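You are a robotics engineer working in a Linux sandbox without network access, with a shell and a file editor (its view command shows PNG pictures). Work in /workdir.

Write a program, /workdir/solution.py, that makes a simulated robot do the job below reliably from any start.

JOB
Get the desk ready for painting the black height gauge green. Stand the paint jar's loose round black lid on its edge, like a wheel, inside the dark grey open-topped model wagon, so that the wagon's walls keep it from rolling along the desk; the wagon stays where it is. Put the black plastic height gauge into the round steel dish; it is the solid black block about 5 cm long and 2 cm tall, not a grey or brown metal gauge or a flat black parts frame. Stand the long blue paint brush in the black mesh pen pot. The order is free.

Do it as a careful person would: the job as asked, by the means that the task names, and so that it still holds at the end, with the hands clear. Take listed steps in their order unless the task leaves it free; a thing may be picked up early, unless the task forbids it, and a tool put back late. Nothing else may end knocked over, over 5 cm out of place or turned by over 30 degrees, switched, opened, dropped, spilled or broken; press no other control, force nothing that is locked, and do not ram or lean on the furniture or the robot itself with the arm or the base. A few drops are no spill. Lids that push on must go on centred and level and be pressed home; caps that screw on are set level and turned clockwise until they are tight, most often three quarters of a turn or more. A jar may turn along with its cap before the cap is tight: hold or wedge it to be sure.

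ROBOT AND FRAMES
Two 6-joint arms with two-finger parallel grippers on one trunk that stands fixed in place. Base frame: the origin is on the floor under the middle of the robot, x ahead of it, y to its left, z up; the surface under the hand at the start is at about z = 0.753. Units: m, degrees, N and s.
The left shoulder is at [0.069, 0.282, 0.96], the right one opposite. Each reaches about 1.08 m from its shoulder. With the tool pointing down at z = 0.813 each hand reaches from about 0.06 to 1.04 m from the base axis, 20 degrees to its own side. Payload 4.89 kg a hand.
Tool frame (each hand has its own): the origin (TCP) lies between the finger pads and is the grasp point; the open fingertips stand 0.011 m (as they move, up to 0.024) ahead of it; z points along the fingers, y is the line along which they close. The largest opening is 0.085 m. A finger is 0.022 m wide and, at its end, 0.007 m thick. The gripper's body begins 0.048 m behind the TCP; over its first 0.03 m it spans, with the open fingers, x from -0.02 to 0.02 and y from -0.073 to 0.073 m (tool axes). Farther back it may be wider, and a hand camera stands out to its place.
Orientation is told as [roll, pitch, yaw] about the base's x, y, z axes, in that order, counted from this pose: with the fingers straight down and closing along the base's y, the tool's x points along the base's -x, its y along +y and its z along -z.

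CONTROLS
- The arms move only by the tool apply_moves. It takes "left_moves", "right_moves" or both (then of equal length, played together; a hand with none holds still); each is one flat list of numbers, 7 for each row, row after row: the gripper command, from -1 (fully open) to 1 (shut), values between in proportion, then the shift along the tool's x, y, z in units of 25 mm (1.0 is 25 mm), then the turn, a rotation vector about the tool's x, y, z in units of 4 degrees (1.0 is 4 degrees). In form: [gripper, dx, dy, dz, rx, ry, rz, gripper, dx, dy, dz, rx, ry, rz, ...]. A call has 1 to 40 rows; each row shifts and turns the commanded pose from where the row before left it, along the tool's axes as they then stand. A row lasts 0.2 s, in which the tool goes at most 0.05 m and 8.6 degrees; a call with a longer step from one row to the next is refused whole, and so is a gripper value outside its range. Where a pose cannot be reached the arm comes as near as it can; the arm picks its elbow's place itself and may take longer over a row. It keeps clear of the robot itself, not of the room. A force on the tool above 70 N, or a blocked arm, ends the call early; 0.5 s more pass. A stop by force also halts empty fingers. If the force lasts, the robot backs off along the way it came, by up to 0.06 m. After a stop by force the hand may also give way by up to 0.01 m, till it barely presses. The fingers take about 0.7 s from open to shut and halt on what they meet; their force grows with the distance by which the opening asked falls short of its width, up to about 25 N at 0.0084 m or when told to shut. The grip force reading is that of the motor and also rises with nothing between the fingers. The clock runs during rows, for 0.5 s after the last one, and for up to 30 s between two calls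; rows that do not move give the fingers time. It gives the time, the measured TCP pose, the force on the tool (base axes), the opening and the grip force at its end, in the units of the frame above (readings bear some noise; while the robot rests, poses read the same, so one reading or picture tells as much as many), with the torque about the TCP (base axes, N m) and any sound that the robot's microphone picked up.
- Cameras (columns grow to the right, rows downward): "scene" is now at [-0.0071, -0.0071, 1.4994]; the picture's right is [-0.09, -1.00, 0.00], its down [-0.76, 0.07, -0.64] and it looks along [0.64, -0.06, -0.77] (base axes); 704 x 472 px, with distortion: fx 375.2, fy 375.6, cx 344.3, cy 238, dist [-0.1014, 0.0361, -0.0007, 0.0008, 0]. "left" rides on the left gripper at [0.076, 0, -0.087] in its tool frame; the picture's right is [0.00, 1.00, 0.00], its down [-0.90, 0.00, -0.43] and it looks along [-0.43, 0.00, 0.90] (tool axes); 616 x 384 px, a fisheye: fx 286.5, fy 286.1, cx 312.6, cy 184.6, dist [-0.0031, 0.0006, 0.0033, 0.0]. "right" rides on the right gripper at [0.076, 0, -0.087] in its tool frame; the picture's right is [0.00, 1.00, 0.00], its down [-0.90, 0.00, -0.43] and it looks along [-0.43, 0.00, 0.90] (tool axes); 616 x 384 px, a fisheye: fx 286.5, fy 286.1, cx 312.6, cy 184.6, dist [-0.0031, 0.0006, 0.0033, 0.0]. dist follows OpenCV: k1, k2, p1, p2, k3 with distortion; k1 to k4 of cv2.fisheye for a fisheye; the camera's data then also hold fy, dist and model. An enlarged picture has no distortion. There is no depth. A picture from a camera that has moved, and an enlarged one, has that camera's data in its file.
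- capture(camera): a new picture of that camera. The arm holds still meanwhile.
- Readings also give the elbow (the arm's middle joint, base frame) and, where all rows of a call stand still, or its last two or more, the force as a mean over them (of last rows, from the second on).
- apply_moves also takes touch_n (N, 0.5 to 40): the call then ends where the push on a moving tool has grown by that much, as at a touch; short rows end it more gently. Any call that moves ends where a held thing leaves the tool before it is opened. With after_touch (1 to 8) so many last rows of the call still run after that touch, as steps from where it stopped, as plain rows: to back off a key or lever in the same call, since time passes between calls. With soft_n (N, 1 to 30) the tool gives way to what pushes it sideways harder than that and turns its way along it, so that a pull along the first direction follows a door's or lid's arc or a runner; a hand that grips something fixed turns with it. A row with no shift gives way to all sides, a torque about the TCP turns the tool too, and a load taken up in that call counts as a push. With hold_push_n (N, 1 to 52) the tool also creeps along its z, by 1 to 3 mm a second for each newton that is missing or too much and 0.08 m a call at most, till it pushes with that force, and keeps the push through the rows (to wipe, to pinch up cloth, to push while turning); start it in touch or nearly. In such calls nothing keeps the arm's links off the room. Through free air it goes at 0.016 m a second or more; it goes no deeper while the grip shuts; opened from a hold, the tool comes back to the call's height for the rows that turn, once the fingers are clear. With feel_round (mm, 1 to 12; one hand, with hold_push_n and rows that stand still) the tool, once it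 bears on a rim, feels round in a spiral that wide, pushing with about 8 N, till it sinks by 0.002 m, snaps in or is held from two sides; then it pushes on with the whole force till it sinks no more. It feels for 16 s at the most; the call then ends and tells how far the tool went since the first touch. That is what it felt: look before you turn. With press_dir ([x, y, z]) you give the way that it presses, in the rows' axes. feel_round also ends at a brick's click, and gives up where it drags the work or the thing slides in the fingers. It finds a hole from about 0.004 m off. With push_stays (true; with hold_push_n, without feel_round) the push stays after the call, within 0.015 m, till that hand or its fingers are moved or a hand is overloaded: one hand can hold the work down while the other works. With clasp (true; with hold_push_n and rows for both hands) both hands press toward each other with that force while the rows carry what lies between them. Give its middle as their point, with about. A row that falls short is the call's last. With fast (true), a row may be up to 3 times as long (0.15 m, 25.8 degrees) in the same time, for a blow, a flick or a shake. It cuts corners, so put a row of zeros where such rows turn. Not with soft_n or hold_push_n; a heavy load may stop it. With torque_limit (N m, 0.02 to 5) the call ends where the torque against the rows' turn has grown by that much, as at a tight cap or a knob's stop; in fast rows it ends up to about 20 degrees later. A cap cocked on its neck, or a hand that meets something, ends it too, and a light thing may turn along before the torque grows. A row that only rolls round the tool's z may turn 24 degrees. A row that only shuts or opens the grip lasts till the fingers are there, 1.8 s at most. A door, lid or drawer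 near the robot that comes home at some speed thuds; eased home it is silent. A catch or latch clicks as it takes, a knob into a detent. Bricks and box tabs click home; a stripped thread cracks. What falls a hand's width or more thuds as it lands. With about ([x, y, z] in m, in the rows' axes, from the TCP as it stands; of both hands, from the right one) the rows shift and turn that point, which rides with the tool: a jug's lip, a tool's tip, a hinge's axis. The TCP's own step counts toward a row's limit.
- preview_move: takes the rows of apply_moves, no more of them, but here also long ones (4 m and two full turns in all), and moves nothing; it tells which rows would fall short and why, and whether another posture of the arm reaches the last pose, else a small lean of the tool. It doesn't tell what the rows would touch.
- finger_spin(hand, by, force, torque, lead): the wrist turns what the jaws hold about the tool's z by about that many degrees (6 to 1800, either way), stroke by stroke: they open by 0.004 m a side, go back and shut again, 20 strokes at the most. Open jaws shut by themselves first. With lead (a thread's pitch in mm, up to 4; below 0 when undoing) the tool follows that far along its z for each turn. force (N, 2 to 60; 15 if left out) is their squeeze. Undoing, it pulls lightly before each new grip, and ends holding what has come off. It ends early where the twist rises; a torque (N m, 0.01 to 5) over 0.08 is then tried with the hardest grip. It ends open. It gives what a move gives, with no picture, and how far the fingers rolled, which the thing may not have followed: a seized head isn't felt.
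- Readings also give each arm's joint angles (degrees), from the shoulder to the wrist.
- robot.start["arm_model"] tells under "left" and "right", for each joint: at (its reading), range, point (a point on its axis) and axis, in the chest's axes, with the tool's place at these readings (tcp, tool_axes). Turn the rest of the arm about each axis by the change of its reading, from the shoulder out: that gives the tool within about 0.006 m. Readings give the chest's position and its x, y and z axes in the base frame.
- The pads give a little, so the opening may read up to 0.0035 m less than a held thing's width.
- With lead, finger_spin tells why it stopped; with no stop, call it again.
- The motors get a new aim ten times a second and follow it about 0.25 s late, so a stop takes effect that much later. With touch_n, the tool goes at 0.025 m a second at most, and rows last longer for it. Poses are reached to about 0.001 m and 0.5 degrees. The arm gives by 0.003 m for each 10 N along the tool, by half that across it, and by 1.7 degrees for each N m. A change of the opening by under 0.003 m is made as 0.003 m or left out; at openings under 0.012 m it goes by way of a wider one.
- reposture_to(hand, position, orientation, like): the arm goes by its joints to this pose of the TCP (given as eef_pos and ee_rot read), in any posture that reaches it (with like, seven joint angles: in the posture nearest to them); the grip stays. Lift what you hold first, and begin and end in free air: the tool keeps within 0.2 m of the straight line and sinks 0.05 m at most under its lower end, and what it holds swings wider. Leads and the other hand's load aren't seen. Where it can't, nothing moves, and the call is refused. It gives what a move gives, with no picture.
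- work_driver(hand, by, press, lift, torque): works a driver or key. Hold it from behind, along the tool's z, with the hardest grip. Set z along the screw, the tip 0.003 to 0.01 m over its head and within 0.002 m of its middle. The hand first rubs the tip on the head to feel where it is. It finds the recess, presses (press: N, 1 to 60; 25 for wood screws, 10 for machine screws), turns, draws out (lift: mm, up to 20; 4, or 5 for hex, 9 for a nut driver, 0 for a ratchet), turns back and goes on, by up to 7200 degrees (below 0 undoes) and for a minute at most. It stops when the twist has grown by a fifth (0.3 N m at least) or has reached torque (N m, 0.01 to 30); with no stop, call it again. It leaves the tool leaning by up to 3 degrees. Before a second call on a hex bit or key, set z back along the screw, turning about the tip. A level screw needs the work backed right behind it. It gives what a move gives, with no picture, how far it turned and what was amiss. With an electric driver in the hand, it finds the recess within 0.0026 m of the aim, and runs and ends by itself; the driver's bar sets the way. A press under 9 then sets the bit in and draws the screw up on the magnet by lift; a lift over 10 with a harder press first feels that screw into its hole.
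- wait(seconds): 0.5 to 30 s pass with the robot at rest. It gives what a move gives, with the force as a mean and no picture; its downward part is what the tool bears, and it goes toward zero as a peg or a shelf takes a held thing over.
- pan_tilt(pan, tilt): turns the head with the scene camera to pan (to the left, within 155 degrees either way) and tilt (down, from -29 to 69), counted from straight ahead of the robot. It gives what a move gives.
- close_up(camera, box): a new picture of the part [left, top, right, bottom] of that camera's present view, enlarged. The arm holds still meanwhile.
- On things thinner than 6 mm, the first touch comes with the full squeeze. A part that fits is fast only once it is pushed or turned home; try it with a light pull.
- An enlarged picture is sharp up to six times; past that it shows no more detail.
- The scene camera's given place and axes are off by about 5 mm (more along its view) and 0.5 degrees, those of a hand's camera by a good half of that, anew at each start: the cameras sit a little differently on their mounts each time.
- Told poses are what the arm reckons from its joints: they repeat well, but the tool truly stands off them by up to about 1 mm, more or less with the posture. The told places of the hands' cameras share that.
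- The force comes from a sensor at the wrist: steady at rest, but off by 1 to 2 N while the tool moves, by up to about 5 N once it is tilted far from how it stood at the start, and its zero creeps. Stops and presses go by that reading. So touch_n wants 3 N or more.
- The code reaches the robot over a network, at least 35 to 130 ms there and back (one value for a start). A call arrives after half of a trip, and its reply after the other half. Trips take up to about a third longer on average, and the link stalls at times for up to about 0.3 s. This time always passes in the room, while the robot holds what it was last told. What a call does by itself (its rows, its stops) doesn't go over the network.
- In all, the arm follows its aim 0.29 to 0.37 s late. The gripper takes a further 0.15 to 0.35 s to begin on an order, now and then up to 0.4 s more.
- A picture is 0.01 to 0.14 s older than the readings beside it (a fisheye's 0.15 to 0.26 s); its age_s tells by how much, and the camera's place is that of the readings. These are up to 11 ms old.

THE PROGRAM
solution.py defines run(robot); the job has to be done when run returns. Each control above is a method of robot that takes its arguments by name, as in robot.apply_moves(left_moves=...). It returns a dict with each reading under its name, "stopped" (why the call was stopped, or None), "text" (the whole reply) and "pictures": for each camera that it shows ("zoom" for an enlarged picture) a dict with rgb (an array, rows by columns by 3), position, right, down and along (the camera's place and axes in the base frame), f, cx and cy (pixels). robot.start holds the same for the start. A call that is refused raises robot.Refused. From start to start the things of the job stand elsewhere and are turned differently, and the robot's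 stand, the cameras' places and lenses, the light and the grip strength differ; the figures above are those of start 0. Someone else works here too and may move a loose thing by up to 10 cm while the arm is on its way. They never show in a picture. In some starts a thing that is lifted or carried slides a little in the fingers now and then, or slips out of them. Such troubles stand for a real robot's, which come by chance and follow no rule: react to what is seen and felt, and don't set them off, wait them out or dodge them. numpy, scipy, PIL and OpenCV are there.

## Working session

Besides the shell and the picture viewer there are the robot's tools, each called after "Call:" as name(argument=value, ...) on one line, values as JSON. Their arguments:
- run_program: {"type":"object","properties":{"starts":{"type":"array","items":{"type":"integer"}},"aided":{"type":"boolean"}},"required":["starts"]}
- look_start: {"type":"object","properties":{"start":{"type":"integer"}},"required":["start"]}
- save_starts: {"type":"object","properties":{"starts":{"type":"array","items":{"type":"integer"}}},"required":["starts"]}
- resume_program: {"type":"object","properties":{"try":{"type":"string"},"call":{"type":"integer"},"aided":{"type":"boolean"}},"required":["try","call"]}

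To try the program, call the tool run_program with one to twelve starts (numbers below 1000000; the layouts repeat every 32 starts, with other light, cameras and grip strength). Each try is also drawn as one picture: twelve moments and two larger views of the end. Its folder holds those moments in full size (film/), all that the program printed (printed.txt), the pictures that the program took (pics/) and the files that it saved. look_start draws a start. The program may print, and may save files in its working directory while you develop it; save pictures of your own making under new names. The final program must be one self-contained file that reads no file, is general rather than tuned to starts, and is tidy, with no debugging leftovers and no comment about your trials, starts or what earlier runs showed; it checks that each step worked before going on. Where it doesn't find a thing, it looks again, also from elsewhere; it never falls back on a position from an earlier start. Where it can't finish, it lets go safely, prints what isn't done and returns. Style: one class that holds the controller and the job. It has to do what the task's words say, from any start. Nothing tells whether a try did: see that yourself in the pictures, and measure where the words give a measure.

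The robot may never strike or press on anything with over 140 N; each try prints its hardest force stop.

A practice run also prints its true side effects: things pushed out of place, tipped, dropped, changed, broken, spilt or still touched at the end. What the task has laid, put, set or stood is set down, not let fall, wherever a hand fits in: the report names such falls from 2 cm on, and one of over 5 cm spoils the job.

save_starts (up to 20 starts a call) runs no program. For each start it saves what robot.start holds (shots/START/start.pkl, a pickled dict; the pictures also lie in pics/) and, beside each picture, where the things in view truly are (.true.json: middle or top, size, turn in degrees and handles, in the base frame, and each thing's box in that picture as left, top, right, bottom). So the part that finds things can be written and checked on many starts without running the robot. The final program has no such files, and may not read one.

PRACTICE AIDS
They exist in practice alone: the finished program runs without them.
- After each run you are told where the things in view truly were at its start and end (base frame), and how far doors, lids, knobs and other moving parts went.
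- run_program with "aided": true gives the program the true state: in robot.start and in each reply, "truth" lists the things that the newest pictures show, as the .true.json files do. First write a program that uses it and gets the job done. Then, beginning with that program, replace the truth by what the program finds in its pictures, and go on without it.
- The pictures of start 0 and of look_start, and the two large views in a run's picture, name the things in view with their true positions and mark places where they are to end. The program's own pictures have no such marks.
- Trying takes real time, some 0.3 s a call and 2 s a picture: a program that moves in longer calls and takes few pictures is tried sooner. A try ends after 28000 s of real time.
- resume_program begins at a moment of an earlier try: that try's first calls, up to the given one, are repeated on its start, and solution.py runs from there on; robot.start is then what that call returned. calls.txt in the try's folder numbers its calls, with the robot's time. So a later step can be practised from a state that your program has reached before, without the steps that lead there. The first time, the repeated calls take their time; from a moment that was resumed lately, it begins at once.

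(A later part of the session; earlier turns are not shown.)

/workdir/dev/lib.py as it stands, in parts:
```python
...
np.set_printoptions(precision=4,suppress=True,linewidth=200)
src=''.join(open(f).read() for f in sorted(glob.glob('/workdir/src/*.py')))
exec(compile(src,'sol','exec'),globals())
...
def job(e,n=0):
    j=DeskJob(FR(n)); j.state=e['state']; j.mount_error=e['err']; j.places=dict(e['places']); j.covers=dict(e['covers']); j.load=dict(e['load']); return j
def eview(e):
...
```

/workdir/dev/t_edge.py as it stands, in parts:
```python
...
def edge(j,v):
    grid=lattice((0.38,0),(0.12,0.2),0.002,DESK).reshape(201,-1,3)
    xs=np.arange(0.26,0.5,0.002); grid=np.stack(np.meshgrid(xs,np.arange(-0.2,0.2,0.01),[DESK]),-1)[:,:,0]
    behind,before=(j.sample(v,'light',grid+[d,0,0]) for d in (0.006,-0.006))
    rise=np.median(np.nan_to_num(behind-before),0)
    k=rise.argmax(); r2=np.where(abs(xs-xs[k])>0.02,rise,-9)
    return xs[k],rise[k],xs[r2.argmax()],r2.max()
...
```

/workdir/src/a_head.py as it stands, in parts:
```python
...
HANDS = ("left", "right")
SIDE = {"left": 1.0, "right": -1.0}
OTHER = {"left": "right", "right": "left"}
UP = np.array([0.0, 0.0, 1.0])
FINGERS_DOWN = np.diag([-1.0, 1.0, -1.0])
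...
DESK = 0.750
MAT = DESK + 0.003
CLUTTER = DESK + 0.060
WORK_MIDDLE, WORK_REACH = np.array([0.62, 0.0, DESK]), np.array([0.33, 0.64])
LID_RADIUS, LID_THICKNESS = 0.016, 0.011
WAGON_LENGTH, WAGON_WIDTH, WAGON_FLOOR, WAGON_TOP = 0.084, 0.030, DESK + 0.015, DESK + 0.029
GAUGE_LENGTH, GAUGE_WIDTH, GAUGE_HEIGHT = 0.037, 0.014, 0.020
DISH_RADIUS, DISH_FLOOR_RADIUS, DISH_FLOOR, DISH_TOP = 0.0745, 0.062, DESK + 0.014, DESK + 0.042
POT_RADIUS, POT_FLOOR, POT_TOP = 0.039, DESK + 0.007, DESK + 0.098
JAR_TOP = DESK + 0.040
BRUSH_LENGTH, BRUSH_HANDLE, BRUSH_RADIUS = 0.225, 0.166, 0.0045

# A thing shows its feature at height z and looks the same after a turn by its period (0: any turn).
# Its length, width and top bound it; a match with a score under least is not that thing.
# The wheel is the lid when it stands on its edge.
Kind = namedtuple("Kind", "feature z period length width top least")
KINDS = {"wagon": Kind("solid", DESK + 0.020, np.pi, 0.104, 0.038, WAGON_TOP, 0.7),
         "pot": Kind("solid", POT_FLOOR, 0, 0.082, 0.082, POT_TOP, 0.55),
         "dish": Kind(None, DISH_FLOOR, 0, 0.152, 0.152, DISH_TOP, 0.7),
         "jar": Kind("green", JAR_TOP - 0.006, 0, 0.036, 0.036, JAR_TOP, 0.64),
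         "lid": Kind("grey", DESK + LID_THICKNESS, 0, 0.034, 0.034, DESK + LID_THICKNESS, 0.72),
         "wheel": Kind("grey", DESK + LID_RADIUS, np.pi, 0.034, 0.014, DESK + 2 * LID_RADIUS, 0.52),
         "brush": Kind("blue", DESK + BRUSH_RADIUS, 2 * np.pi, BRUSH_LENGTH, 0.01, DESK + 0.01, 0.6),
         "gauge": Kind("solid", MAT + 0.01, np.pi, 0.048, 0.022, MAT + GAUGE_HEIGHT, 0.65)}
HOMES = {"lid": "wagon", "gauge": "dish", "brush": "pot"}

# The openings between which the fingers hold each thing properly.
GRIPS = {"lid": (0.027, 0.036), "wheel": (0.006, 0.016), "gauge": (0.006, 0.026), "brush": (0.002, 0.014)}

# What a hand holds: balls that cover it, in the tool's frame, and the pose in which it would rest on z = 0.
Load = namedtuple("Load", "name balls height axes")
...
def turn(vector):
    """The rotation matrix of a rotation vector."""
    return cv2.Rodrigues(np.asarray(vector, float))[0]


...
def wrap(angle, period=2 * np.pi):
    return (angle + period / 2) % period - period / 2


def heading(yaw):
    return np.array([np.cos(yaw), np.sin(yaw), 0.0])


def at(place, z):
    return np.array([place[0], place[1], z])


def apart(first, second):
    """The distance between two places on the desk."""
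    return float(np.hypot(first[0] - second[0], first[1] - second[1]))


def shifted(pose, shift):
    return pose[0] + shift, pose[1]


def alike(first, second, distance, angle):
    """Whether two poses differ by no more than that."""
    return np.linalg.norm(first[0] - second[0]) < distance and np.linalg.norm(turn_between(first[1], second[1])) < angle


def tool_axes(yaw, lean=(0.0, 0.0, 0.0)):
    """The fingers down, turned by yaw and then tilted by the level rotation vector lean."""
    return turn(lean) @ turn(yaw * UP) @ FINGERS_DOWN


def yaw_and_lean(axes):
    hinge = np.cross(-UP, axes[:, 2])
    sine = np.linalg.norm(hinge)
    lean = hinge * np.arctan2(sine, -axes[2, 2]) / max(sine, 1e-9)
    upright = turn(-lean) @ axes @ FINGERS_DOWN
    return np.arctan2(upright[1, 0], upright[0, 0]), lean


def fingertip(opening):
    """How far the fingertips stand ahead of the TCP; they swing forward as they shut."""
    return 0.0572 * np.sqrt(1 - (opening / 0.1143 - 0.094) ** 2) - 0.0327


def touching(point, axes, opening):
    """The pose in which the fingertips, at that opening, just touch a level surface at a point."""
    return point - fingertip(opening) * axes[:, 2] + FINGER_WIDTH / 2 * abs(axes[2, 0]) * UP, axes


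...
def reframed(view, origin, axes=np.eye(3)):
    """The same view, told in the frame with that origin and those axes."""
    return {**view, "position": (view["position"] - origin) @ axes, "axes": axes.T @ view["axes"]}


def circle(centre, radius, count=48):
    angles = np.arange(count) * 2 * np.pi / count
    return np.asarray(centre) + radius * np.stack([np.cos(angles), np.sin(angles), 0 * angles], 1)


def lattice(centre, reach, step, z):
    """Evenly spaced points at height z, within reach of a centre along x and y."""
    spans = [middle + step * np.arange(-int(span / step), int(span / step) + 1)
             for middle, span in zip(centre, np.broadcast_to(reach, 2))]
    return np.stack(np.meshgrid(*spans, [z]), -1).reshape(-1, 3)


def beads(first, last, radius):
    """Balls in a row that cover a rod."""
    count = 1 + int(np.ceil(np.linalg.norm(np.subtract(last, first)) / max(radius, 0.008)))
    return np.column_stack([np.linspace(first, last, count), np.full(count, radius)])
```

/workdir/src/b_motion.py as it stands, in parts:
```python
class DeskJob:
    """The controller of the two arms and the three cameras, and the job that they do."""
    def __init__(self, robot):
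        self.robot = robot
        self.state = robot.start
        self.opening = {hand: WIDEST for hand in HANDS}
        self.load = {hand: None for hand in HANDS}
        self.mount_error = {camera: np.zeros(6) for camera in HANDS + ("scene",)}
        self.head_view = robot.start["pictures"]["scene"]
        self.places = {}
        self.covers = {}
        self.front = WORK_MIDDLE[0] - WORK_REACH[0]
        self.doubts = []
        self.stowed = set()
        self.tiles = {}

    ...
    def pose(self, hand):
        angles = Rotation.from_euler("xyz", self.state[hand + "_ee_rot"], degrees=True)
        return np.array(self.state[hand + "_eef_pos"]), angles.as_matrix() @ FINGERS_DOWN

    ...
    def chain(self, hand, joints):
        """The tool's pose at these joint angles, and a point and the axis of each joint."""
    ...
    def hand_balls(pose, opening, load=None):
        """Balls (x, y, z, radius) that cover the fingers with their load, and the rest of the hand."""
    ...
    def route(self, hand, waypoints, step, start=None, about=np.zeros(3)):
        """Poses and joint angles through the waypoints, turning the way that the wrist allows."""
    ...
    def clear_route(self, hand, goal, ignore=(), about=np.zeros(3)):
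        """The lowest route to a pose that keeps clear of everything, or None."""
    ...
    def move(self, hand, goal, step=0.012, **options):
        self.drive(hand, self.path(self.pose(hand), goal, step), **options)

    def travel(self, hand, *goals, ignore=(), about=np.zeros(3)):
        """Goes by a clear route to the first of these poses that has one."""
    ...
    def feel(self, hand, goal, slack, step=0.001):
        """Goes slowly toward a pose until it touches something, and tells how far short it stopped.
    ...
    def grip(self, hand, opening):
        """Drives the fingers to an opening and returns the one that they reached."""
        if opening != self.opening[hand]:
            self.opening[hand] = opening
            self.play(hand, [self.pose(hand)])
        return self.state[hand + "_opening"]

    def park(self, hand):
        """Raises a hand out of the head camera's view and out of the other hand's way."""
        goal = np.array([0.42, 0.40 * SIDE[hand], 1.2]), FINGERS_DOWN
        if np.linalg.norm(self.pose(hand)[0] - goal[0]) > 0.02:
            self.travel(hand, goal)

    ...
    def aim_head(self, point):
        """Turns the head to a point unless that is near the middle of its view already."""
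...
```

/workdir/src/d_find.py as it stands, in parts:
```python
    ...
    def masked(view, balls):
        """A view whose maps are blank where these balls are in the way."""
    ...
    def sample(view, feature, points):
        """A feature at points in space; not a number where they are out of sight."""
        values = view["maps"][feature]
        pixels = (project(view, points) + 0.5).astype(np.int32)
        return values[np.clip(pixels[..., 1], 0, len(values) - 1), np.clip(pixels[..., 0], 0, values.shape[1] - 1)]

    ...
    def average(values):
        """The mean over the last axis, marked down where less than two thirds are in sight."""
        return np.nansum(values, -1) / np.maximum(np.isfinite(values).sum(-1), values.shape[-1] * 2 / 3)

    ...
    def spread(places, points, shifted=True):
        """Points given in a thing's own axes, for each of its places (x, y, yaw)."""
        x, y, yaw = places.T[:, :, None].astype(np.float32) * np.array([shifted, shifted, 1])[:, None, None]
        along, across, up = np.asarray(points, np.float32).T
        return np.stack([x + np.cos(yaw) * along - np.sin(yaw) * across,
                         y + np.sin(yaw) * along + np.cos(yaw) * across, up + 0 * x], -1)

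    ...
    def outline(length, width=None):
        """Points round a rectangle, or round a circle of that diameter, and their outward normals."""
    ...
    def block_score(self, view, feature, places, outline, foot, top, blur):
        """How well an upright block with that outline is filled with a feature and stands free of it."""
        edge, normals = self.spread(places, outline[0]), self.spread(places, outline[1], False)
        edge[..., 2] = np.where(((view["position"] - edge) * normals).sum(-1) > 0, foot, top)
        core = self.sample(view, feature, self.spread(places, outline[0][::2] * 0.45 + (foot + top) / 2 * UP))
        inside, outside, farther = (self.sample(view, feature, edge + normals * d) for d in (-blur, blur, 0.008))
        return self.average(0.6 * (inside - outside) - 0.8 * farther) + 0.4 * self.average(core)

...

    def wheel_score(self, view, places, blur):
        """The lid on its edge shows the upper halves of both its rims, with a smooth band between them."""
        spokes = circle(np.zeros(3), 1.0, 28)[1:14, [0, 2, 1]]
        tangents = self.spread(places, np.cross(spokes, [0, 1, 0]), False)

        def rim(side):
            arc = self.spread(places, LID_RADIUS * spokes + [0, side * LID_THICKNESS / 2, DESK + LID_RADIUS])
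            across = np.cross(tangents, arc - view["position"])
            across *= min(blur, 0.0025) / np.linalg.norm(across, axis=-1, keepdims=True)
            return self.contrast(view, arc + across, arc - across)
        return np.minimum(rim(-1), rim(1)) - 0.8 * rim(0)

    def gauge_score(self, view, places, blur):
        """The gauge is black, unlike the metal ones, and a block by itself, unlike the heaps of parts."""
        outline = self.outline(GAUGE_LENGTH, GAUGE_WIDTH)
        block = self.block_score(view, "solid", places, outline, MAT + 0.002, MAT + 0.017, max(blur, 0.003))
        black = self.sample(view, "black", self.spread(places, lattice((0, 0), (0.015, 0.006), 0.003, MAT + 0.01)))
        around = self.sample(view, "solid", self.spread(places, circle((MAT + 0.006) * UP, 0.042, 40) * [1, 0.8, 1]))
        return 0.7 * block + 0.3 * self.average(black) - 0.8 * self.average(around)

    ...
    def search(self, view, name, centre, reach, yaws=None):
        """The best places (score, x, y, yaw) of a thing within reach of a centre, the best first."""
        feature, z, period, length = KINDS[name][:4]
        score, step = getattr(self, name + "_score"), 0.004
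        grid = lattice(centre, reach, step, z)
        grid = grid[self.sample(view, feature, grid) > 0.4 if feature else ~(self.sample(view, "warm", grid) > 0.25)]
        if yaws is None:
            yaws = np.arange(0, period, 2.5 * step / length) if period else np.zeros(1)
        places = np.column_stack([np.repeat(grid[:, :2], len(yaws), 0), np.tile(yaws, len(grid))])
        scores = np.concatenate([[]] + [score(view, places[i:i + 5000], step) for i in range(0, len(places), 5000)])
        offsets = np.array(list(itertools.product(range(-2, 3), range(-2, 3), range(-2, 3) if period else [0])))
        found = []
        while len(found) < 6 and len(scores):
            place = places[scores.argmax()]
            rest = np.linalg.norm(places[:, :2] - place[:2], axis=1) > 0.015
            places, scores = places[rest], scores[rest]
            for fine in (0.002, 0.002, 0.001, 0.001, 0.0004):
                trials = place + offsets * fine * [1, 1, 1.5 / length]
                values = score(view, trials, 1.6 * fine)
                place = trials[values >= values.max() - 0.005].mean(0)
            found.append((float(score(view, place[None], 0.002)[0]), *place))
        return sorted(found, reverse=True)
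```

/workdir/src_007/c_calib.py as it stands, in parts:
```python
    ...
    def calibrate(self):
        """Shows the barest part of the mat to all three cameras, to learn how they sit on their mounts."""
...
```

```bash
cd /workdir && cat > src/e_look.py <<'EOF'

    # ---------------------------------------------------------------- looking

    def inside(self, home, place):
        """Whether a place lies on the floor of the dish or of the wagon."""
        if home not in self.places:
            return False
        if home == "dish":
            return apart(place, self.places["dish"]) < DISH_FLOOR_RADIUS
        local = turn(-self.places["wagon"][2] * UP) @ (at(place, 0) - at(self.places["wagon"], 0))
        return abs(local[0]) < WAGON_LENGTH / 2 and abs(local[1]) < WAGON_WIDTH / 2

    def floor(self, name, place):
        """The height on which a thing stands at a place."""
        if name in SMALL and self.inside("dish", place):
            return DISH_FLOOR
        if name in SMALL and self.inside("wagon", place):
            return WAGON_FLOOR
        return KINDS[name].floor

    def note(self, name, place):
        """Remembers a thing's place, and upright cylinders that cover it."""
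        kind = KINDS[name]
        middle = at(place, self.floor(name, place) + kind.height)
        half = heading(place[2]) * (kind.length - kind.width) / 2
        self.places[name], self.covers[name] = np.array(place), beads(middle - half, middle + half, kind.width / 2)
        if name == "dish":
            self.covers[name] = hoop(middle, DISH_RADIUS - 0.004, 0.007)

    def spot(self, view, name, centre, reach, doubts=()):
        """The best match (score, x, y, yaw) of a thing that is on the desk and no part of another, or None.
        A match loses some of its score for each doubted place that it is near to."""
        if name in SMALL and "dish" in self.covers:
            wall = zip(np.linspace(DESK + 0.007, DISH_TOP - 0.005, 4), np.linspace(DISH_FLOOR_RADIUS + 0.003, DISH_RADIUS - 0.003, 4))
            view = self.masked(view, np.vstack([hoop(at(self.places["dish"], z), radius, 0.005) for z, radius in wall]))
        view = reframed(view, (self.floor(name, centre) - KINDS[name].floor) * UP)
        others = self.posts(ignore=(name, "brush"))
        matches = [(score - 0.1 * sum(apart(place, doubt) < 0.02 for doubt in doubts), *place)
                   for score, *place in self.search(view, name, centre, reach)
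                   if place[0] > self.front - 0.005 and (np.linalg.norm(others[:, :2] - place[:2], axis=1) > others[:, 3]).all()]
        return max((match for match in matches if match[0] >= KINDS[name].least), default=None)

    def measure(self, camera, name, reach=0.025):
        """Looks for a thing round its last place and notes where it is; tells whether it was seen."""
        centre = at(self.places[name], KINDS[name].z)
        match = self.spot(self.view(camera, circle(centre, KINDS[name].length / 2 + reach + 0.015)), name, centre, reach)
        if match:
            self.note(name, match[1:])
        return bool(match)

    def tile(self, centre, reach):
        """The head's view of a part of the desk, taken anew once an arm has moved."""
        key = (*centre, reach)
        if key not in self.tiles:
            self.tiles[key] = self.view("scene", lattice(centre, reach, reach, DESK))
        return self.tiles[key]

    def find_front(self):
        """Finds the desk's front edge, where the dark floor gives way to the lit wood."""
        view = self.tile(WORK_MIDDLE, 0.36)
        xs = np.arange(WORK_MIDDLE[0] - 0.36, WORK_MIDDLE[0] - 0.12, 0.002)
        grid = np.dstack(np.broadcast_arrays(xs, np.linspace(-0.2, 0.2, 40)[:, None], DESK))
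        behind, before = (self.sample(view, "light", grid + [shift, 0, 0]) for shift in (0.006, -0.006))
        self.front = xs[np.median(np.nan_to_num(behind - before), axis=0).argmax()]

    def outward(self, name, centres):
        """These places in the order of their distance from where a thing was last."""
        return sorted(centres, key=lambda centre: apart(centre, self.places.get(name, WORK_MIDDLE + [0.1, -0.1, 0])))

    def scan(self, name):
        """Searches the desk with the head, part by part; tells whether the thing was seen."""
        reach, step = (0.17, 0.25) if name in ("gauge", "wheel") else (0.3, 0.36)
        middle = WORK_MIDDLE + [step / 2 if reach < WORK_REACH[0] - 0.05 else 0, 0, 0]
        matches = []
        for centre in self.outward(name, lattice(middle, WORK_REACH - 0.05, step, DESK)):
            low = np.maximum(centre[:2] - reach, WORK_MIDDLE[:2] - WORK_REACH)
            high = np.minimum(centre[:2] + reach, WORK_MIDDLE[:2] + WORK_REACH)
            match = self.spot(self.tile(centre, reach), name, (low + high) / 2, (high - low) / 2, self.doubts[name])
            matches += [match] if match else []
            if match and match[0] > 0.85:
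                break
        for match in sorted(matches, reverse=True):
            self.note(name, match[1:])
            if self.measure("scene", name):
                return True
        self.covers.pop(name, None)
        return False

    def look_down(self, place, height):
        """Brings the nearer hand over a place, with the other one out of its way, and returns it."""
        hand = "left" if place[1] > 0 else "right"
        self.park(OTHER[hand])
        self.travel(hand, *[(at(place, DESK + height + more) - [0.02, 0, 0], FINGERS_DOWN) for more in (0, 0.06, 0.12)])
        return hand

    def sweep(self, name):
        """Searches the desk with the hand cameras; tells whether the thing was seen."""
        centres = [(self.front + x, y) for x in (0.11, 0.34) for y in np.linspace(-0.46, 0.46, 5)]
        for centre in self.outward(name, centres):
            hand = self.look_down(centre, 0.22)
            match = self.spot(self.view(hand, circle(at(centre, DESK), 0.24)), name, centre, 0.16, self.doubts[name])
            if match:
                self.note(name, match[1:])
                if self.measure(hand, name):
                    return True
        self.covers.pop(name, None)
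        return False

    def survey(self):
        """Finds anew, with the head, all things that have a part in what is left to do or may be in the way."""
        settled = self.stowed | {HOMES[name] for name in self.stowed}
        names = [name for name in KINDS if name not in settled and name != "wheel"]
        for name in names + ["wheel"] * ("lid" in names):
            self.covers.pop(name, None)
        for name in names:
            self.scan(name)

    def need(self, *names):
        """The first of these that has been found or can be found from elsewhere."""
        for look in (self.covers.__contains__, self.scan, self.sweep):
            for name in names:
                if look(name):
                    return name
        raise RuntimeError(f"the {names[0]} is not to be seen")

    def sees_lid_stowed(self, camera):
        wagon = self.places["wagon"]
        view = self.view(camera, circle(at(wagon, WAGON_TOP), WAGON_LENGTH * 0.7))
        spots = self.spread(wagon[None], lattice((0, 0), (WAGON_LENGTH / 2 - 0.014, 0.008), 0.001, 0))[0]
        places = np.vstack([spots * [1, 1, 0] + [0, 0, wagon[2] + yaw] for yaw in np.linspace(-0.3, 0.3, 7)])
        scores = self.rims(reframed(view, (WAGON_FLOOR - DESK) * UP), places, 0.0012)
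        if scores.max() > 0.52:
            self.note("wheel", places[scores.argmax()])
        return scores.max() > 0.52

    def sees_gauge_stowed(self, camera):
        middle = at(self.places["dish"], DISH_FLOOR)
        match = self.spot(self.view(camera, circle(middle, DISH_RADIUS + 0.02)), "gauge", middle, DISH_FLOOR_RADIUS)
        if match and self.inside("dish", match[1:]):
            self.note("gauge", match[1:])
            return True
        return False

    def sees_brush_stowed(self, camera):
        """The handle shows as a blue line from the pot's floor to its rim and beyond."""
        pot = self.places["pot"]
        view = self.view(camera, np.vstack([circle(at(pot, POT_FLOOR), 0.07), circle(at(pot, POT_TOP + 0.06), 0.11)]))
        ends = lattice(pot, POT_RADIUS, 0.003, POT_FLOOR - 0.003)
        ends = ends[np.linalg.norm(ends[:, :2] - pot[:2], axis=1) < POT_RADIUS, None]
        ways = circle(at(pot, POT_TOP), POT_RADIUS - 0.007, 120) - ends
        ways /= np.linalg.norm(ways, axis=2, keepdims=True)

        def blue(lengths):
            return self.average(self.sample(view, "blue", ends[:, :, None] + ways[:, :, None] * np.array(lengths)[:, None]))
        scores = blue(np.linspace(0.004, BRUSH_HANDLE - 0.002, 30)) - 0.3 * blue([-0.008, -0.004, BRUSH_HANDLE + 0.003, BRUSH_HANDLE + 0.007])
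        end, bearing = np.unravel_index(scores.argmax(), scores.shape)
        if scores.max() > 0.6:
            self.covers["brush"] = beads(ends[end, 0], ends[end, 0] + BRUSH_LENGTH * ways[end, bearing], 0.015) + [0, 0, 0.015, 0]
        return scores.max() > 0.6

    def is_stowed(self, name):
        """Whether a thing is seen where it belongs, by the head or else by a hand from above."""
        if HOMES[name] not in self.places:
            return False
        sees = getattr(self, f"sees_{name}_stowed")
        if sees("scene"):
            return True
        seen = sees(self.look_down(self.places[HOMES[name]], 0.28 if name == "brush" else 0.1))
        self.stand_back()
        return seen
EOF
cat > src/f_job.py <<'EOF'

    # ---------------------------------------------------------------- picking up and setting down

    def choose(self, hand, poses, ignore=(), margin=0.01):
        """The first of these poses that the arm reaches with a margin to spare, or else the roomiest."""
        posts = self.posts(ignore)
        gaps = np.array([self.gap(*self.hand_balls(pose, self.opening[hand], self.load[hand]), posts) for pose in poses])
        for index in np.argsort(-np.minimum(gaps, margin), kind="stable"):
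            if gaps[index] > 0.003 and self.route(hand, [shifted(poses[index], 0.08 * UP), poses[index]], 0.045):
                return poses[index]
        raise RuntimeError(f"the {hand} hand has no room to work")

    def yaws(self, hand, yaw):
        """A yaw and its opposite, the handier one first."""
        own = yaw_and_lean(self.pose(hand)[1])[0]
        return sorted((yaw, yaw + np.pi), key=lambda yaw: abs(wrap(yaw - own)) + abs(wrap(yaw)) / 2)

    def line_up(self, hand, name, poses, height):
        """Brings a hand that high over the best of a thing's poses, and returns that pose.
        The hand first stands a little to one side, where its camera sees the whole thing."""
        goal = self.choose(hand, poses(), (name,))
        for _ in range(5):
            self.travel(hand, *[shifted(goal, (height + more) * UP - back * goal[1][:, 0])
                                for more in (0, 0.03, 0.07) for back in (0.035, 0.0)])
            if not (self.measure(hand, name) or self.load[hand] and self.measure(hand, name, 0.12)):
                self.doubts[name].append(self.places[name])
                raise RuntimeError(f"the {name} is not where the head saw it")
            last, goal = goal, self.choose(hand, poses(), (name,))
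            if alike(last, goal, 0.015, 0.3):
                return self.travel(hand, shifted(goal, height * UP)) and goal
        raise RuntimeError(f"the {name} does not stay in one place")

    def check_grip(self, hand, name):
        if not GRIPS[name][0] < self.state[hand + "_opening"] < GRIPS[name][1]:
            raise RuntimeError(f"the {name} is not properly in the {hand} hand")

    def pick(self, hand, name, grasps, opening):
        """Feels for the surface on both sides of a thing, grips it just above that and lifts it a little.
        Each grasp is a point under the thing and the tool's axes."""
        self.grip(hand, opening)
        kind = KINDS[name]
        grasp = self.line_up(hand, name, lambda: [touching(*grasp, opening) for grasp in grasps()], kind.height + 0.022)
        if self.feel(hand, shifted(grasp, -0.005 * UP), 0.009, step=0.002) > 0.011:
            raise RuntimeError(f"the fingers met something on the way down to the {name}")
        floor = self.floor(name, self.places[name]) + self.pose(hand)[0][2] - grasp[0][2]
        swing = fingertip(np.mean(GRIPS[name])) - fingertip(opening)
        self.move(hand, (at(grasp[0], self.pose(hand)[0][2] + swing + 0.0007), grasp[1]))
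        self.grip(hand, 0.0)
        self.check_grip(hand, name)
        balls = self.covers.pop(name)
        balls[:, 2] = floor + np.maximum(kind.height / 2, balls[:, 3] * (name == "wheel"))
        place, axes = self.pose(hand)
        self.load[hand] = Load(name, np.column_stack([(balls[:, :3] - place) @ axes, balls[:, 3]]), place[2] - floor, axes)
        self.move(hand, shifted((place, axes), 0.015 * UP), step=0.005)
        self.check_grip(hand, name)

    def set_down(self, hand, goal, early):
        """Lowers the load until it stands, which may be up to early above the pose."""
        self.move(hand, shifted(goal, (early + 0.003) * UP), step=0.005, touch_n=6.0)
        if self.feel(hand, shifted(goal, -0.008 * UP), 0.011) > 0.008 + early:
            raise RuntimeError(f"the {self.load[hand].name} met something on the way down")

    def release(self, hand, spare):
        """Opens the fingers by that much and draws them straight back."""
        self.grip(hand, self.state[hand + "_opening"] + spare)
        self.load[hand] = None
        place, axes = self.pose(hand)
        self.move(hand, (place - 0.05 * axes[:, 2], axes), step=0.008)

    def put_aside(self, hand):
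        """Sets what a hand holds down on a free part of the desk, with room to grip it anew."""
        load, place = self.load[hand], self.pose(hand)[0]
        lean = yaw_and_lean(turn(-yaw_and_lean(load.axes)[0] * UP) @ load.axes)[1]
        spots = lattice((self.front + 0.14, 0.15 * SIDE[hand]), (0.06, 0.3), 0.03, DESK + load.height)
        poses = [(spot, turn(yaw * UP) @ tool_axes(0.0, lean))
                 for spot in sorted(spots, key=lambda spot: apart(spot, place)) for yaw in self.yaws(hand, np.pi / 2)]
        posts = self.posts()
        posts[:, 3] += np.where(posts[:, 2] >= POT_TOP, 0.07, 0.02)
        poses.sort(key=lambda pose: -min(self.gap(*self.hand_balls(pose, 0.03, load), posts), 0.003))
        goal = self.choose(hand, [pose for pose in poses if not self.inside("dish", pose[0])][:12])
        self.travel(hand, shifted(goal, 0.03 * UP))
        self.set_down(hand, goal, 0.02)
        self.release(hand, 0.014)

    def stand_back(self):
        """Empties both hands, setting down what they still hold, parks them and looks at the desk."""
        for hand in sorted(HANDS, key=lambda hand: self.load[hand] is not None):
            if self.load[hand] and self.state[hand + "_opening"] > 0.002:
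                self.move(hand, shifted(self.pose(hand), 0.02 * UP))
                self.put_aside(hand)
            elif self.opening[hand] == 0 or self.pose(hand)[0][2] < CLUTTER:
                self.release(hand, 0.012 if self.opening[hand] == 0 else 0.0)
            self.park(hand)
        self.aim_head(WORK_MIDDLE - [0.09, 0, 0])

    # ---------------------------------------------------------------- the lid

    def meeting(self, giver):
        """The poses, in a V, in which one hand holds the lid by its rim and the other by its faces."""
        taker, posts = OTHER[giver], self.posts()
        options = []
        for z, azimuth in itertools.product((0.075, 0.09, 0.12, 0.16), (0.0, -0.4, 0.4)):
            side = heading(azimuth + SIDE[giver] * np.pi / 2)
            giving, taking = -(side + UP) / np.sqrt(2), (side - UP) / np.sqrt(2)
            for spot in lattice((self.front + 0.14, 0.0), (0.04, 0.2), 0.04, DESK + z):
                give = (spot - giving * (fingertip(2 * LID_RADIUS) - 0.0048),
                        np.column_stack([taking, np.cross(giving, taking), giving]))
                take = (spot - taking * (fingertip(LID_THICKNESS) + 0.002),
                        np.column_stack([-heading(azimuth), np.cross(taking, -heading(azimuth)), taking]))
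                gap = min(self.gap(*self.hand_balls(pose, 0.05), posts) for pose in (give, take))
                below = (np.linalg.norm(posts[:, :2] - spot[:2], axis=1) - posts[:, 3]).min()
                cost = 4 * z + 0.1 * abs(azimuth) + 0.3 * apart(spot, self.places["wagon"]) - 2 * min(below, 0.05)
                if gap > 0.004:
                    options.append((cost - 10 * min(gap, 0.012), give, take))
        for _, give, take in sorted(options, key=lambda option: option[0]):
            if self.clear_route(giver, give) and self.clear_route(taker, shifted(take, 0.12 * UP - 0.08 * take[1][:, 2])):
                return give, take
        raise RuntimeError("there is no room to pass the lid from hand to hand")

    def pass_lid(self, giver):
        """Passes the lid to the other hand, which then holds it on edge."""
        taker = OTHER[giver]
        give, take = self.meeting(giver)
        self.grip(taker, 0.03)
        self.travel(giver, give)
        self.travel(taker, shifted(take, -0.05 * take[1][:, 2]))
        self.check_grip(giver, "lid")
        self.move(taker, shifted(take, -0.022 * take[1][:, 2]), step=0.008)
        if self.feel(taker, take, 0.002, step=0.002) > 0.003:
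            raise RuntimeError("the fingers met the lid's rim")
        self.grip(taker, 0.0)
        self.check_grip(taker, "wheel")
        ahead = fingertip(LID_THICKNESS) + 0.002
        self.load[taker] = Load("wheel", np.array([[0, 0, ahead, LID_RADIUS]]), ahead + LID_RADIUS, FINGERS_DOWN)
        self.release(giver, 0.018)
        self.check_grip(taker, "wheel")
        self.park(giver)

    def stow_lid(self):
        """A lid that lies flat is gripped by its rim and passed on, to get it on edge."""
        self.need("wagon")
        form = self.need("lid", "wheel")
        hand = "right" if self.places[form][1] < self.places["wagon"][1] else "left"

        def rim_grasps():
            point = at(self.places["lid"], self.floor("lid", self.places["lid"]))
            return [(point, tool_axes(-SIDE[hand] * yaw)) for yaw in np.radians([60, 90, 30, 0, 120, -30, -60])]

        def face_grasps():
            point = at(self.places["wheel"], self.floor("wheel", self.places["wheel"]))
            return [(point, tool_axes(yaw)) for yaw in self.yaws(hand, self.places["wheel"][2])]

        def seats():
            place = at(self.places["wagon"], WAGON_FLOOR + self.load[hand].height)
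            return [(place, tool_axes(yaw)) for yaw in self.yaws(hand, self.places["wagon"][2])]

        if form == "lid":
            self.pick(hand, "lid", rim_grasps, 0.052)
            self.pass_lid(hand)
            hand = OTHER[hand]
        else:
            self.pick(hand, "wheel", face_grasps, 0.032)
        seat = self.line_up(hand, "wagon", seats, WAGON_TOP - WAGON_FLOOR + 0.017)
        self.check_grip(hand, "wheel")
        self.set_down(hand, seat, 0.009)
        self.release(hand, 0.014)

    # ---------------------------------------------------------------- the gauge

    def bare_bearings(self):
        """The bearings from the dish's middle in which no small parts lie on its floor."""
        middle = at(self.places["dish"], DISH_FLOOR)
        view = self.view("scene", circle(middle, DISH_RADIUS))
        bearings = np.arange(24) * np.pi / 12
        places = np.array([[*(middle + 0.03 * heading(bearing))[:2], bearing] for bearing in bearings])
        parts = self.sample(view, "solid", self.spread(places, lattice((-0.008, 0), (0.018, 0.022), 0.001, DISH_FLOOR)))
        return bearings[np.argsort(self.average(parts))][:4]

    def stow_gauge(self):
        self.need("dish")
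        bearings = self.bare_bearings()
        self.need("gauge")
        hand = "right" if self.places["gauge"][1] + self.places["dish"][1] < 0.2 else "left"

        def grasps():
            point = at(self.places["gauge"], self.floor("gauge", self.places["gauge"]))
            return [(point, tool_axes(yaw)) for yaw in self.yaws(hand, self.places["gauge"][2])]

        def seats():
            middle = at(self.places["dish"], DISH_FLOOR + self.load[hand].height)
            return [(middle + 0.03 * heading(bearing), tool_axes(yaw))
                    for bearing in bearings for yaw in self.yaws(hand, bearing + np.pi / 2)]

        self.pick(hand, "gauge", grasps, 0.038)
        seat = self.line_up(hand, "dish", seats, DISH_TOP - DISH_FLOOR + 0.017)
        self.check_grip(hand, "gauge")
        self.set_down(hand, seat, 0.012)
        self.release(hand, 0.012)

    # ---------------------------------------------------------------- the brush

    def held_brush(self, hand):
        """The handle's end and the way to the bristles, in the tool's frame."""
        first, last = self.load[hand].balls[[0, -1], :3]
        way = (last - first) / np.linalg.norm(last - first)
        return first - BRUSH_RADIUS * way, way

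    def measure_held_brush(self, hand):
        """Sees with the head how the brush sits between the fingers, as it may have slid or swung."""
        place, axes = self.pose(hand)
        end, way = self.held_brush(hand)
        middle = place + axes @ (end + way * BRUSH_LENGTH / 2)
        view = self.view("scene", np.vstack([circle(middle + z * UP, 0.06) for z in (-0.14, 0.14)]))
        plane = axes @ np.array([[1, 0, 0], [0, 0, -1], [0, 1, 0]])
        view = reframed(view, place - plane[:, 2] * (DESK + BRUSH_RADIUS), plane)
        matches = self.search(view, "brush", (0, 0), 0.09, np.arctan2(way[2], way[0]) + np.linspace(-0.8, 0.8, 37))
        if not matches or matches[0][0] < 0.45:
            raise RuntimeError("the brush is not to be seen in the hand")
        _, x, z, angle = matches[0]
        half = (BRUSH_LENGTH / 2 - BRUSH_RADIUS) * np.array([np.cos(angle), 0, np.sin(angle)])
        self.load[hand] = self.load[hand]._replace(balls=beads([x, 0, z] - half, [x, 0, z] + half, BRUSH_RADIUS))

    def brush_grasps(self):
        """Grasps on the brush. The first ones, toward the bristles and with the camera on that side,
        serve to stand it in the pot. The others only serve to fetch it from a tight place."""
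        yaw = self.places["brush"][2]
        end, across = at(self.places["brush"], DESK) - heading(yaw) * BRUSH_LENGTH / 2, heading(yaw + np.pi / 2)
        good = itertools.product([np.pi], (0.0, 0.25, 0.45), (0.135, 0.125, 0.145, 0.155, 0.175, 0.185))
        poor = itertools.product((0.0, np.pi), (0.0, 0.3, -0.3), (0.115, 0.135, 0.095, 0.155, 0.075, 0.18))
        last = itertools.product((0.0, np.pi), (0.0, -0.3, -0.5), (0.06, 0.045))
        return [(end + length * heading(yaw), tool_axes(yaw + flip, pitch * across))
                for flip, pitch, length in itertools.chain(good, poor, last)]

    def brush_seat(self, hand, azimuth):
        """The pose that stands the held brush on the pot's floor, leaning a little toward that azimuth."""
        end, way = self.held_brush(hand)
        tilt = np.pi / 2 - 0.24 + np.arctan2(way[2], way[0])
        axes = tool_axes(azimuth + np.pi, tilt * np.cross(heading(azimuth), UP))
        return at(self.places["pot"], POT_FLOOR) - 0.003 * heading(azimuth) - axes @ end, axes

    def stow_brush(self):
        """The brush goes in with its bristles up, and leans across the head's line of sight."""
        self.need("pot")
        self.need("brush")
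        hand = "left" if self.places["brush"][1] + self.places["pot"][1] > -0.2 else "right"
        self.pick(hand, "brush", self.brush_grasps, 0.03)
        end, way = self.held_brush(hand)
        if way[0] < 0 or end[0] * way[0] + (end[2] - fingertip(0.009)) * way[2] > -0.12:
            raise RuntimeError("the brush lies too tight to be gripped near its bristles")
        height = (POT_TOP - POT_FLOOR + 0.02) * UP
        sight = np.arctan2(self.places["pot"][1], self.places["pot"][0])
        for azimuth in sight - SIDE[hand] * np.radians([90, 65, 115, 45, -90, -115, -65]):
            seat = self.brush_seat(hand, azimuth)
            if (self.gap(*self.hand_balls(seat, 0.03), self.posts()) > 0.005
                    and self.clear_route(hand, shifted(seat, height), about=end)
                    and self.route(hand, [shifted(seat, height), seat], 0.045)):
                break
        else:
            raise RuntimeError("the arm cannot bring the brush over the pot")
        for _ in range(5):
            self.travel(hand, shifted(seat, height), about=self.held_brush(hand)[0])
            self.check_grip(hand, "brush")
            self.measure_held_brush(hand)
            if not (self.measure("scene", "pot") or self.measure("scene", "pot", 0.12)):
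                raise RuntimeError("the pot is no longer where it was")
            last, seat = seat, self.brush_seat(hand, azimuth)
            if alike(last, seat, 0.012, 0.1):
                break
        self.move(hand, shifted(seat, height))
        self.set_down(hand, seat, 0.012)
        self.release(hand, 0.025)

    # ---------------------------------------------------------------- the whole job

    def persist(self, step, *arguments):
        """Tries a step, with both hands free at first, until it has worked or the attempts are spent."""
        for _ in range(ATTEMPTS):
            try:
                self.stand_back()
                step(*arguments)
                return True
            except (RuntimeError, self.robot.Refused) as trouble:
                print(f"Setback: {trouble}.")
                self.state = self.robot.wait(seconds=1.0)
        return False

    def prepare(self):
        self.find_front()
        self.scan("pot")
        self.calibrate()

    def stow(self, name):
        """Puts a thing where it belongs, and sees that it is there."""
        self.survey()
        getattr(self, "stow_" + name)()
        self.stand_back()
        if not self.is_stowed(name):
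            raise RuntimeError(f"the {name} has not stayed in the {HOMES[name]}")
        self.stowed.add(name)

    def review(self):
        self.stowed = {name for name in HOMES if self.is_stowed(name)}

    def run(self):
        self.persist(self.prepare)
        for _ in range(2):
            for name in HOMES:
                if name not in self.stowed:
                    self.persist(self.stow, name)
            self.persist(self.review)
            if len(self.stowed) == len(HOMES):
                print("The lid stands in the wagon, the gauge lies in the dish and the brush stands in the pot.")
                return
        for name in HOMES.keys() - self.stowed:
            print(f"Not done: the {name} is not in the {HOMES[name]}.")


def run(robot):
    DeskJob(robot).run()
EOF
python3 - <<'EOF'
def sub(f,a,b,n=1):
    s=open(f).read(); assert s.count(a)>=1,(f,a); open(f,'w').write(s.replace(a,b) if n==0 else s.replace(a,b,n))
A,B,C,D,E,F=['/workdir/src/'+x for x in ('a_head.py','b_motion.py','c_calib.py','d_find.py','e_look.py','f_job.py')]
s=open(A).read()
a=s.index('# A thing shows its feature'); b=s.index('# The openings between')
s=s[:a]+'''# A thing shows its feature at height z and looks the same after a turn by its period (0: any turn).
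# It stands on its floor, within its length, width and height. A match that scores under least is
# not that thing. The wheel is the lid when it stands on its edge.
Kind = namedtuple("Kind", "feature z period floor length width height least")
KINDS = {"wagon": Kind("solid", DESK + 0.020, np.pi, DESK, 0.104, 0.038, WAGON_TOP - DESK, 0.7),
         "pot": Kind("solid", POT_FLOOR, 0, DESK, 0.082, 0.082, POT_TOP - DESK, 0.55),
         "dish": Kind(None, DISH_FLOOR, 0, DESK, 0.152, 0.152, DISH_TOP - DESK, 0.7),
         "jar": Kind("green", JAR_TOP - 0.006, 0, DESK, 0.036, 0.036, JAR_TOP - DESK, 0.64),
         "lid": Kind("grey", DESK + LID_THICKNESS, 0, DESK, 0.034, 0.034, LID_THICKNESS, 0.72),
         "wheel": Kind("grey", DESK + LID_RADIUS, np.pi, DESK, 0.034, 0.014, 2 * LID_RADIUS, 0.7),
         "brush": Kind("blue", DESK + BRUSH_RADIUS, 2 * np.pi, DESK, BRUSH_LENGTH, 0.01, 0.01, 0.6),
         "gauge": Kind("solid", MAT + 0.01, np.pi, MAT, 0.048, 0.022, GAUGE_HEIGHT, 0.65)}
SMALL = ("lid", "wheel", "gauge")
HOMES = {"lid": "wagon", "gauge": "dish", "brush": "pot"}
ATTEMPTS = 6

'''+s[b:]
s=s.replace('''def lattice(''','''def hoop(centre, radius, thickness):
    """Balls in a level circle."""
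    return np.column_stack([circle(centre, radius, 64), np.full(64, thickness)])


def lattice(''')
open(A,'w').write(s)
sub(B,'self.doubts = []','self.doubts = {name: [] for name in KINDS}')
sub(D,'''    def wheel_score(self, view, places, blur):
        """The lid''','''    def rims(self, view, places, blur):
        """The lid''')
sub(D,'''    def gauge_score(''','''    def wheel_score(self, view, places, blur):
        block = self.block_score(view, "grey", places, self.outline(2 * LID_RADIUS - 0.004, LID_THICKNESS), DESK + 0.006, DESK + 0.026, max(blur, 0.003))
        return 0.5 * block + 0.6 * self.rims(view, places, blur)

    def gauge_score(''')
sub(D,"feature, z, period, length = KINDS[name][:4]","feature, z, period, _, length = KINDS[name][:5]")
EOF
cat > dev/hook.py <<'EOF'


# ---- development hook
import pickle, time, traceback
NAMES={'lid':'green paint lid','wheel':'green paint lid','gauge':'black height gauge','wagon':'open wagon floor','pot':'pen pot','dish':'dish','jar':'green paint jar','brush':'art brush'}
LOG=open('log.txt','w')
def print(*a): LOG.write(' '.join(str(x) for x in a)+'\n'); LOG.flush()
def extra(j,log,wrapm,T): pass
def run(robot):
    T={}; data=[]; calls=[0]; t0=time.process_time(); held={}
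    def where(): return '>'.join([f.name for f in traceback.extract_stack() if f.name not in('g','run','where','upd','play','drive','persist','<module>','stow','<lambda>')][-3:])
    def upd(r):
        for t in r.get('truth',[]):
            n=t['name']; c=t.get('centre',t.get('top'))
            if n in T and n in NAMES.values():
                o=T[n].get('centre',T[n].get('top'))
                if np.linalg.norm(np.subtract(c,o))>0.004 and n not in [NAMES[l.name] for l in j.load.values() if l]: print('   ~ truth',calls[0],where(),n,o,'->',c,t.get('yaw'),t.get('tilt'))
            T[n]=t
        for h,l in j.load.items():
            if not l: held.pop(h,None)
            elif h+'_eef_pos' in r:
                t=[t for t in r.get('truth',[]) if t['name']==NAMES[l.name]]
                if t:
                    p=np.array(r[h+'_eef_pos']); R=Rotation.from_euler('xyz',r[h+'_ee_rot'],degrees=True).as_matrix()@FINGERS_DOWN
                    loc=(np.array(t[0]['centre'])-p)@R
                    if h in held and np.linalg.norm(loc-held[h])>0.0035: print('   ~ slid',calls[0],where(),l.name,np.round(held[h]*1e3),'->',np.round(loc*1e3),'op',r[h+'_opening'])
                    held[h]=loc
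    class Rb:
        def __getattr__(s,n):
            f=getattr(robot,n)
            if n in('start','Refused'): return f
            def g(**k):
                calls[0]+=1; r=f(**k); upd(r)
                if r.get('stopped') and 'as much as was asked' not in r['stopped']: print('   ! stopped',calls[0],where(),r['stopped'][:70],[r[h+'_eef_pos'] for h in HANDS if h in r['stopped']],'t',r['time_s'])
                return r
            return g
    j=DeskJob(Rb()); upd(robot.start)
    def wrapm(name,after=None,before=None):
        f=getattr(j,name)
        def g(*a,**k):
            if before: before(*a,**k)
            r=f(*a,**k)
            if after: after(r,*a,**k)
            return r
        setattr(j,name,g)
    def log(*a): print('[%d %.0fs]'%(calls[0],j.state['time_s']),*a)
    last={}
    def a_pic(r,cam,pts):
        last.update(cam=cam)
        data.append(dict(call=calls[0],cam=cam,pic={**r,'rgb':cv2.imencode('.jpg',r['rgb'],[1,97,cv2.IMWRITE_JPEG_SAMPLING_FACTOR,cv2.IMWRITE_JPEG_SAMPLING_FACTOR_444])[1]},pts=np.array(pts),state={k:v for k,v in j.state.items() if k not in('pictures','text','truth')},err=dict(j.mount_error),front=j.front,
                         truth=dict(T),places=dict(j.places),covers=dict(j.covers),load={h:l and tuple(l) for h,l in j.load.items()},stack=[f.name for f in traceback.extract_stack() if f.name not in('g','a_pic','run')][-7:]))
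    wrapm('picture',a_pic)
    def a_spot(r,view,name,centre,reach,doubts=()):
        if np.max(reach)>0.125 and last['cam']=='scene': return
        e=''
        if r and NAMES[name] in T:
            t=T[NAMES[name]]; c=t.get('centre',t.get('top')); e='err %+.1f %+.1f %+.0f'%((r[1]-c[0])*1e3,(r[2]-c[1])*1e3,np.degrees(wrap(r[3]-np.radians(t['yaw']),KINDS[name].period)) if KINDS[name].period else 0)
            if apart(r[1:3],c)>0.012: e+=' WRONG'
        log('see',last['cam'],name,'%.2f (%.3f %.3f %.0f)'%(*r[:3],np.degrees(r[3])) if r else None,e)
    wrapm('spot',a_spot)
    wrapm('grip',lambda r,h,o: o==0 and log('shut',h,r))
    wrapm('feel',lambda r,h,g,*a,**k: log('feel',h,'short %.1f'%(r*1e3),np.round(j.pose(h)[0],4)))
    wrapm('release',lambda r,h,s: log('released',h))
    wrapm('put_aside',before=lambda h: log('ASIDE',h))
    wrapm('sweep',before=lambda n: log('SWEEP',n))
    wrapm('solve_mounts',lambda r,shots,spot: log('cal',np.round(spot,2),'front %.3f'%j.front,{k:np.round(v*1e3,1).tolist() for k,v in j.mount_error.items()}))
    wrapm('measure_held_brush',lambda r,h: log('held',*[np.round(v,3) for v in j.held_brush(h)]))
    for n in HOMES: wrapm('sees_%s_stowed'%n,lambda r,cam,n=n: log('check',n,cam,r))
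    extra(j,log,wrapm,T)
    try: j.run()
    except Exception: print(traceback.format_exc())
    log('end cpu %.0f'%(time.process_time()-t0),[(T[NAMES[n]]['centre'],T[NAMES[n]]['tilt']) for n in HOMES if NAMES[n] in T])
    pickle.dump(data,open('views.pkl','wb'))
EOF
sed -i "s/j.load=dict(e\['load'\]); return j/j.load={h:(Load(*l) if isinstance(l,tuple) else None) for h,l in e['load'].items()}; j.front=e.get('front',0.3); return j/" dev/lib.py
cat > dev/x_close.py <<'EOF'
def extra(j,log,wrapm,T):
    cur={}
    wrapm('pick',before=lambda h,n,*a: cur.update(n=n),after=lambda *a: cur.clear())
    def b(h,o):
        if o==0 and cur:
            n=cur.pop('n'); c=at(j.places[n],KINDS[n].z); f=j.search(j.view(h,circle(c,KINDS[n].length/2+0.04)),n,c,0.012)
            log('preclose',n,'%.2f %.1f'%(f[0][0],apart(f[0][1:3],c)*1e3) if f else None)
    wrapm('grip',before=b)
EOF
./build.sh "dev/hook.py dev/x_close.py"
```

```text
 1275  8068 70415 solution.py
```

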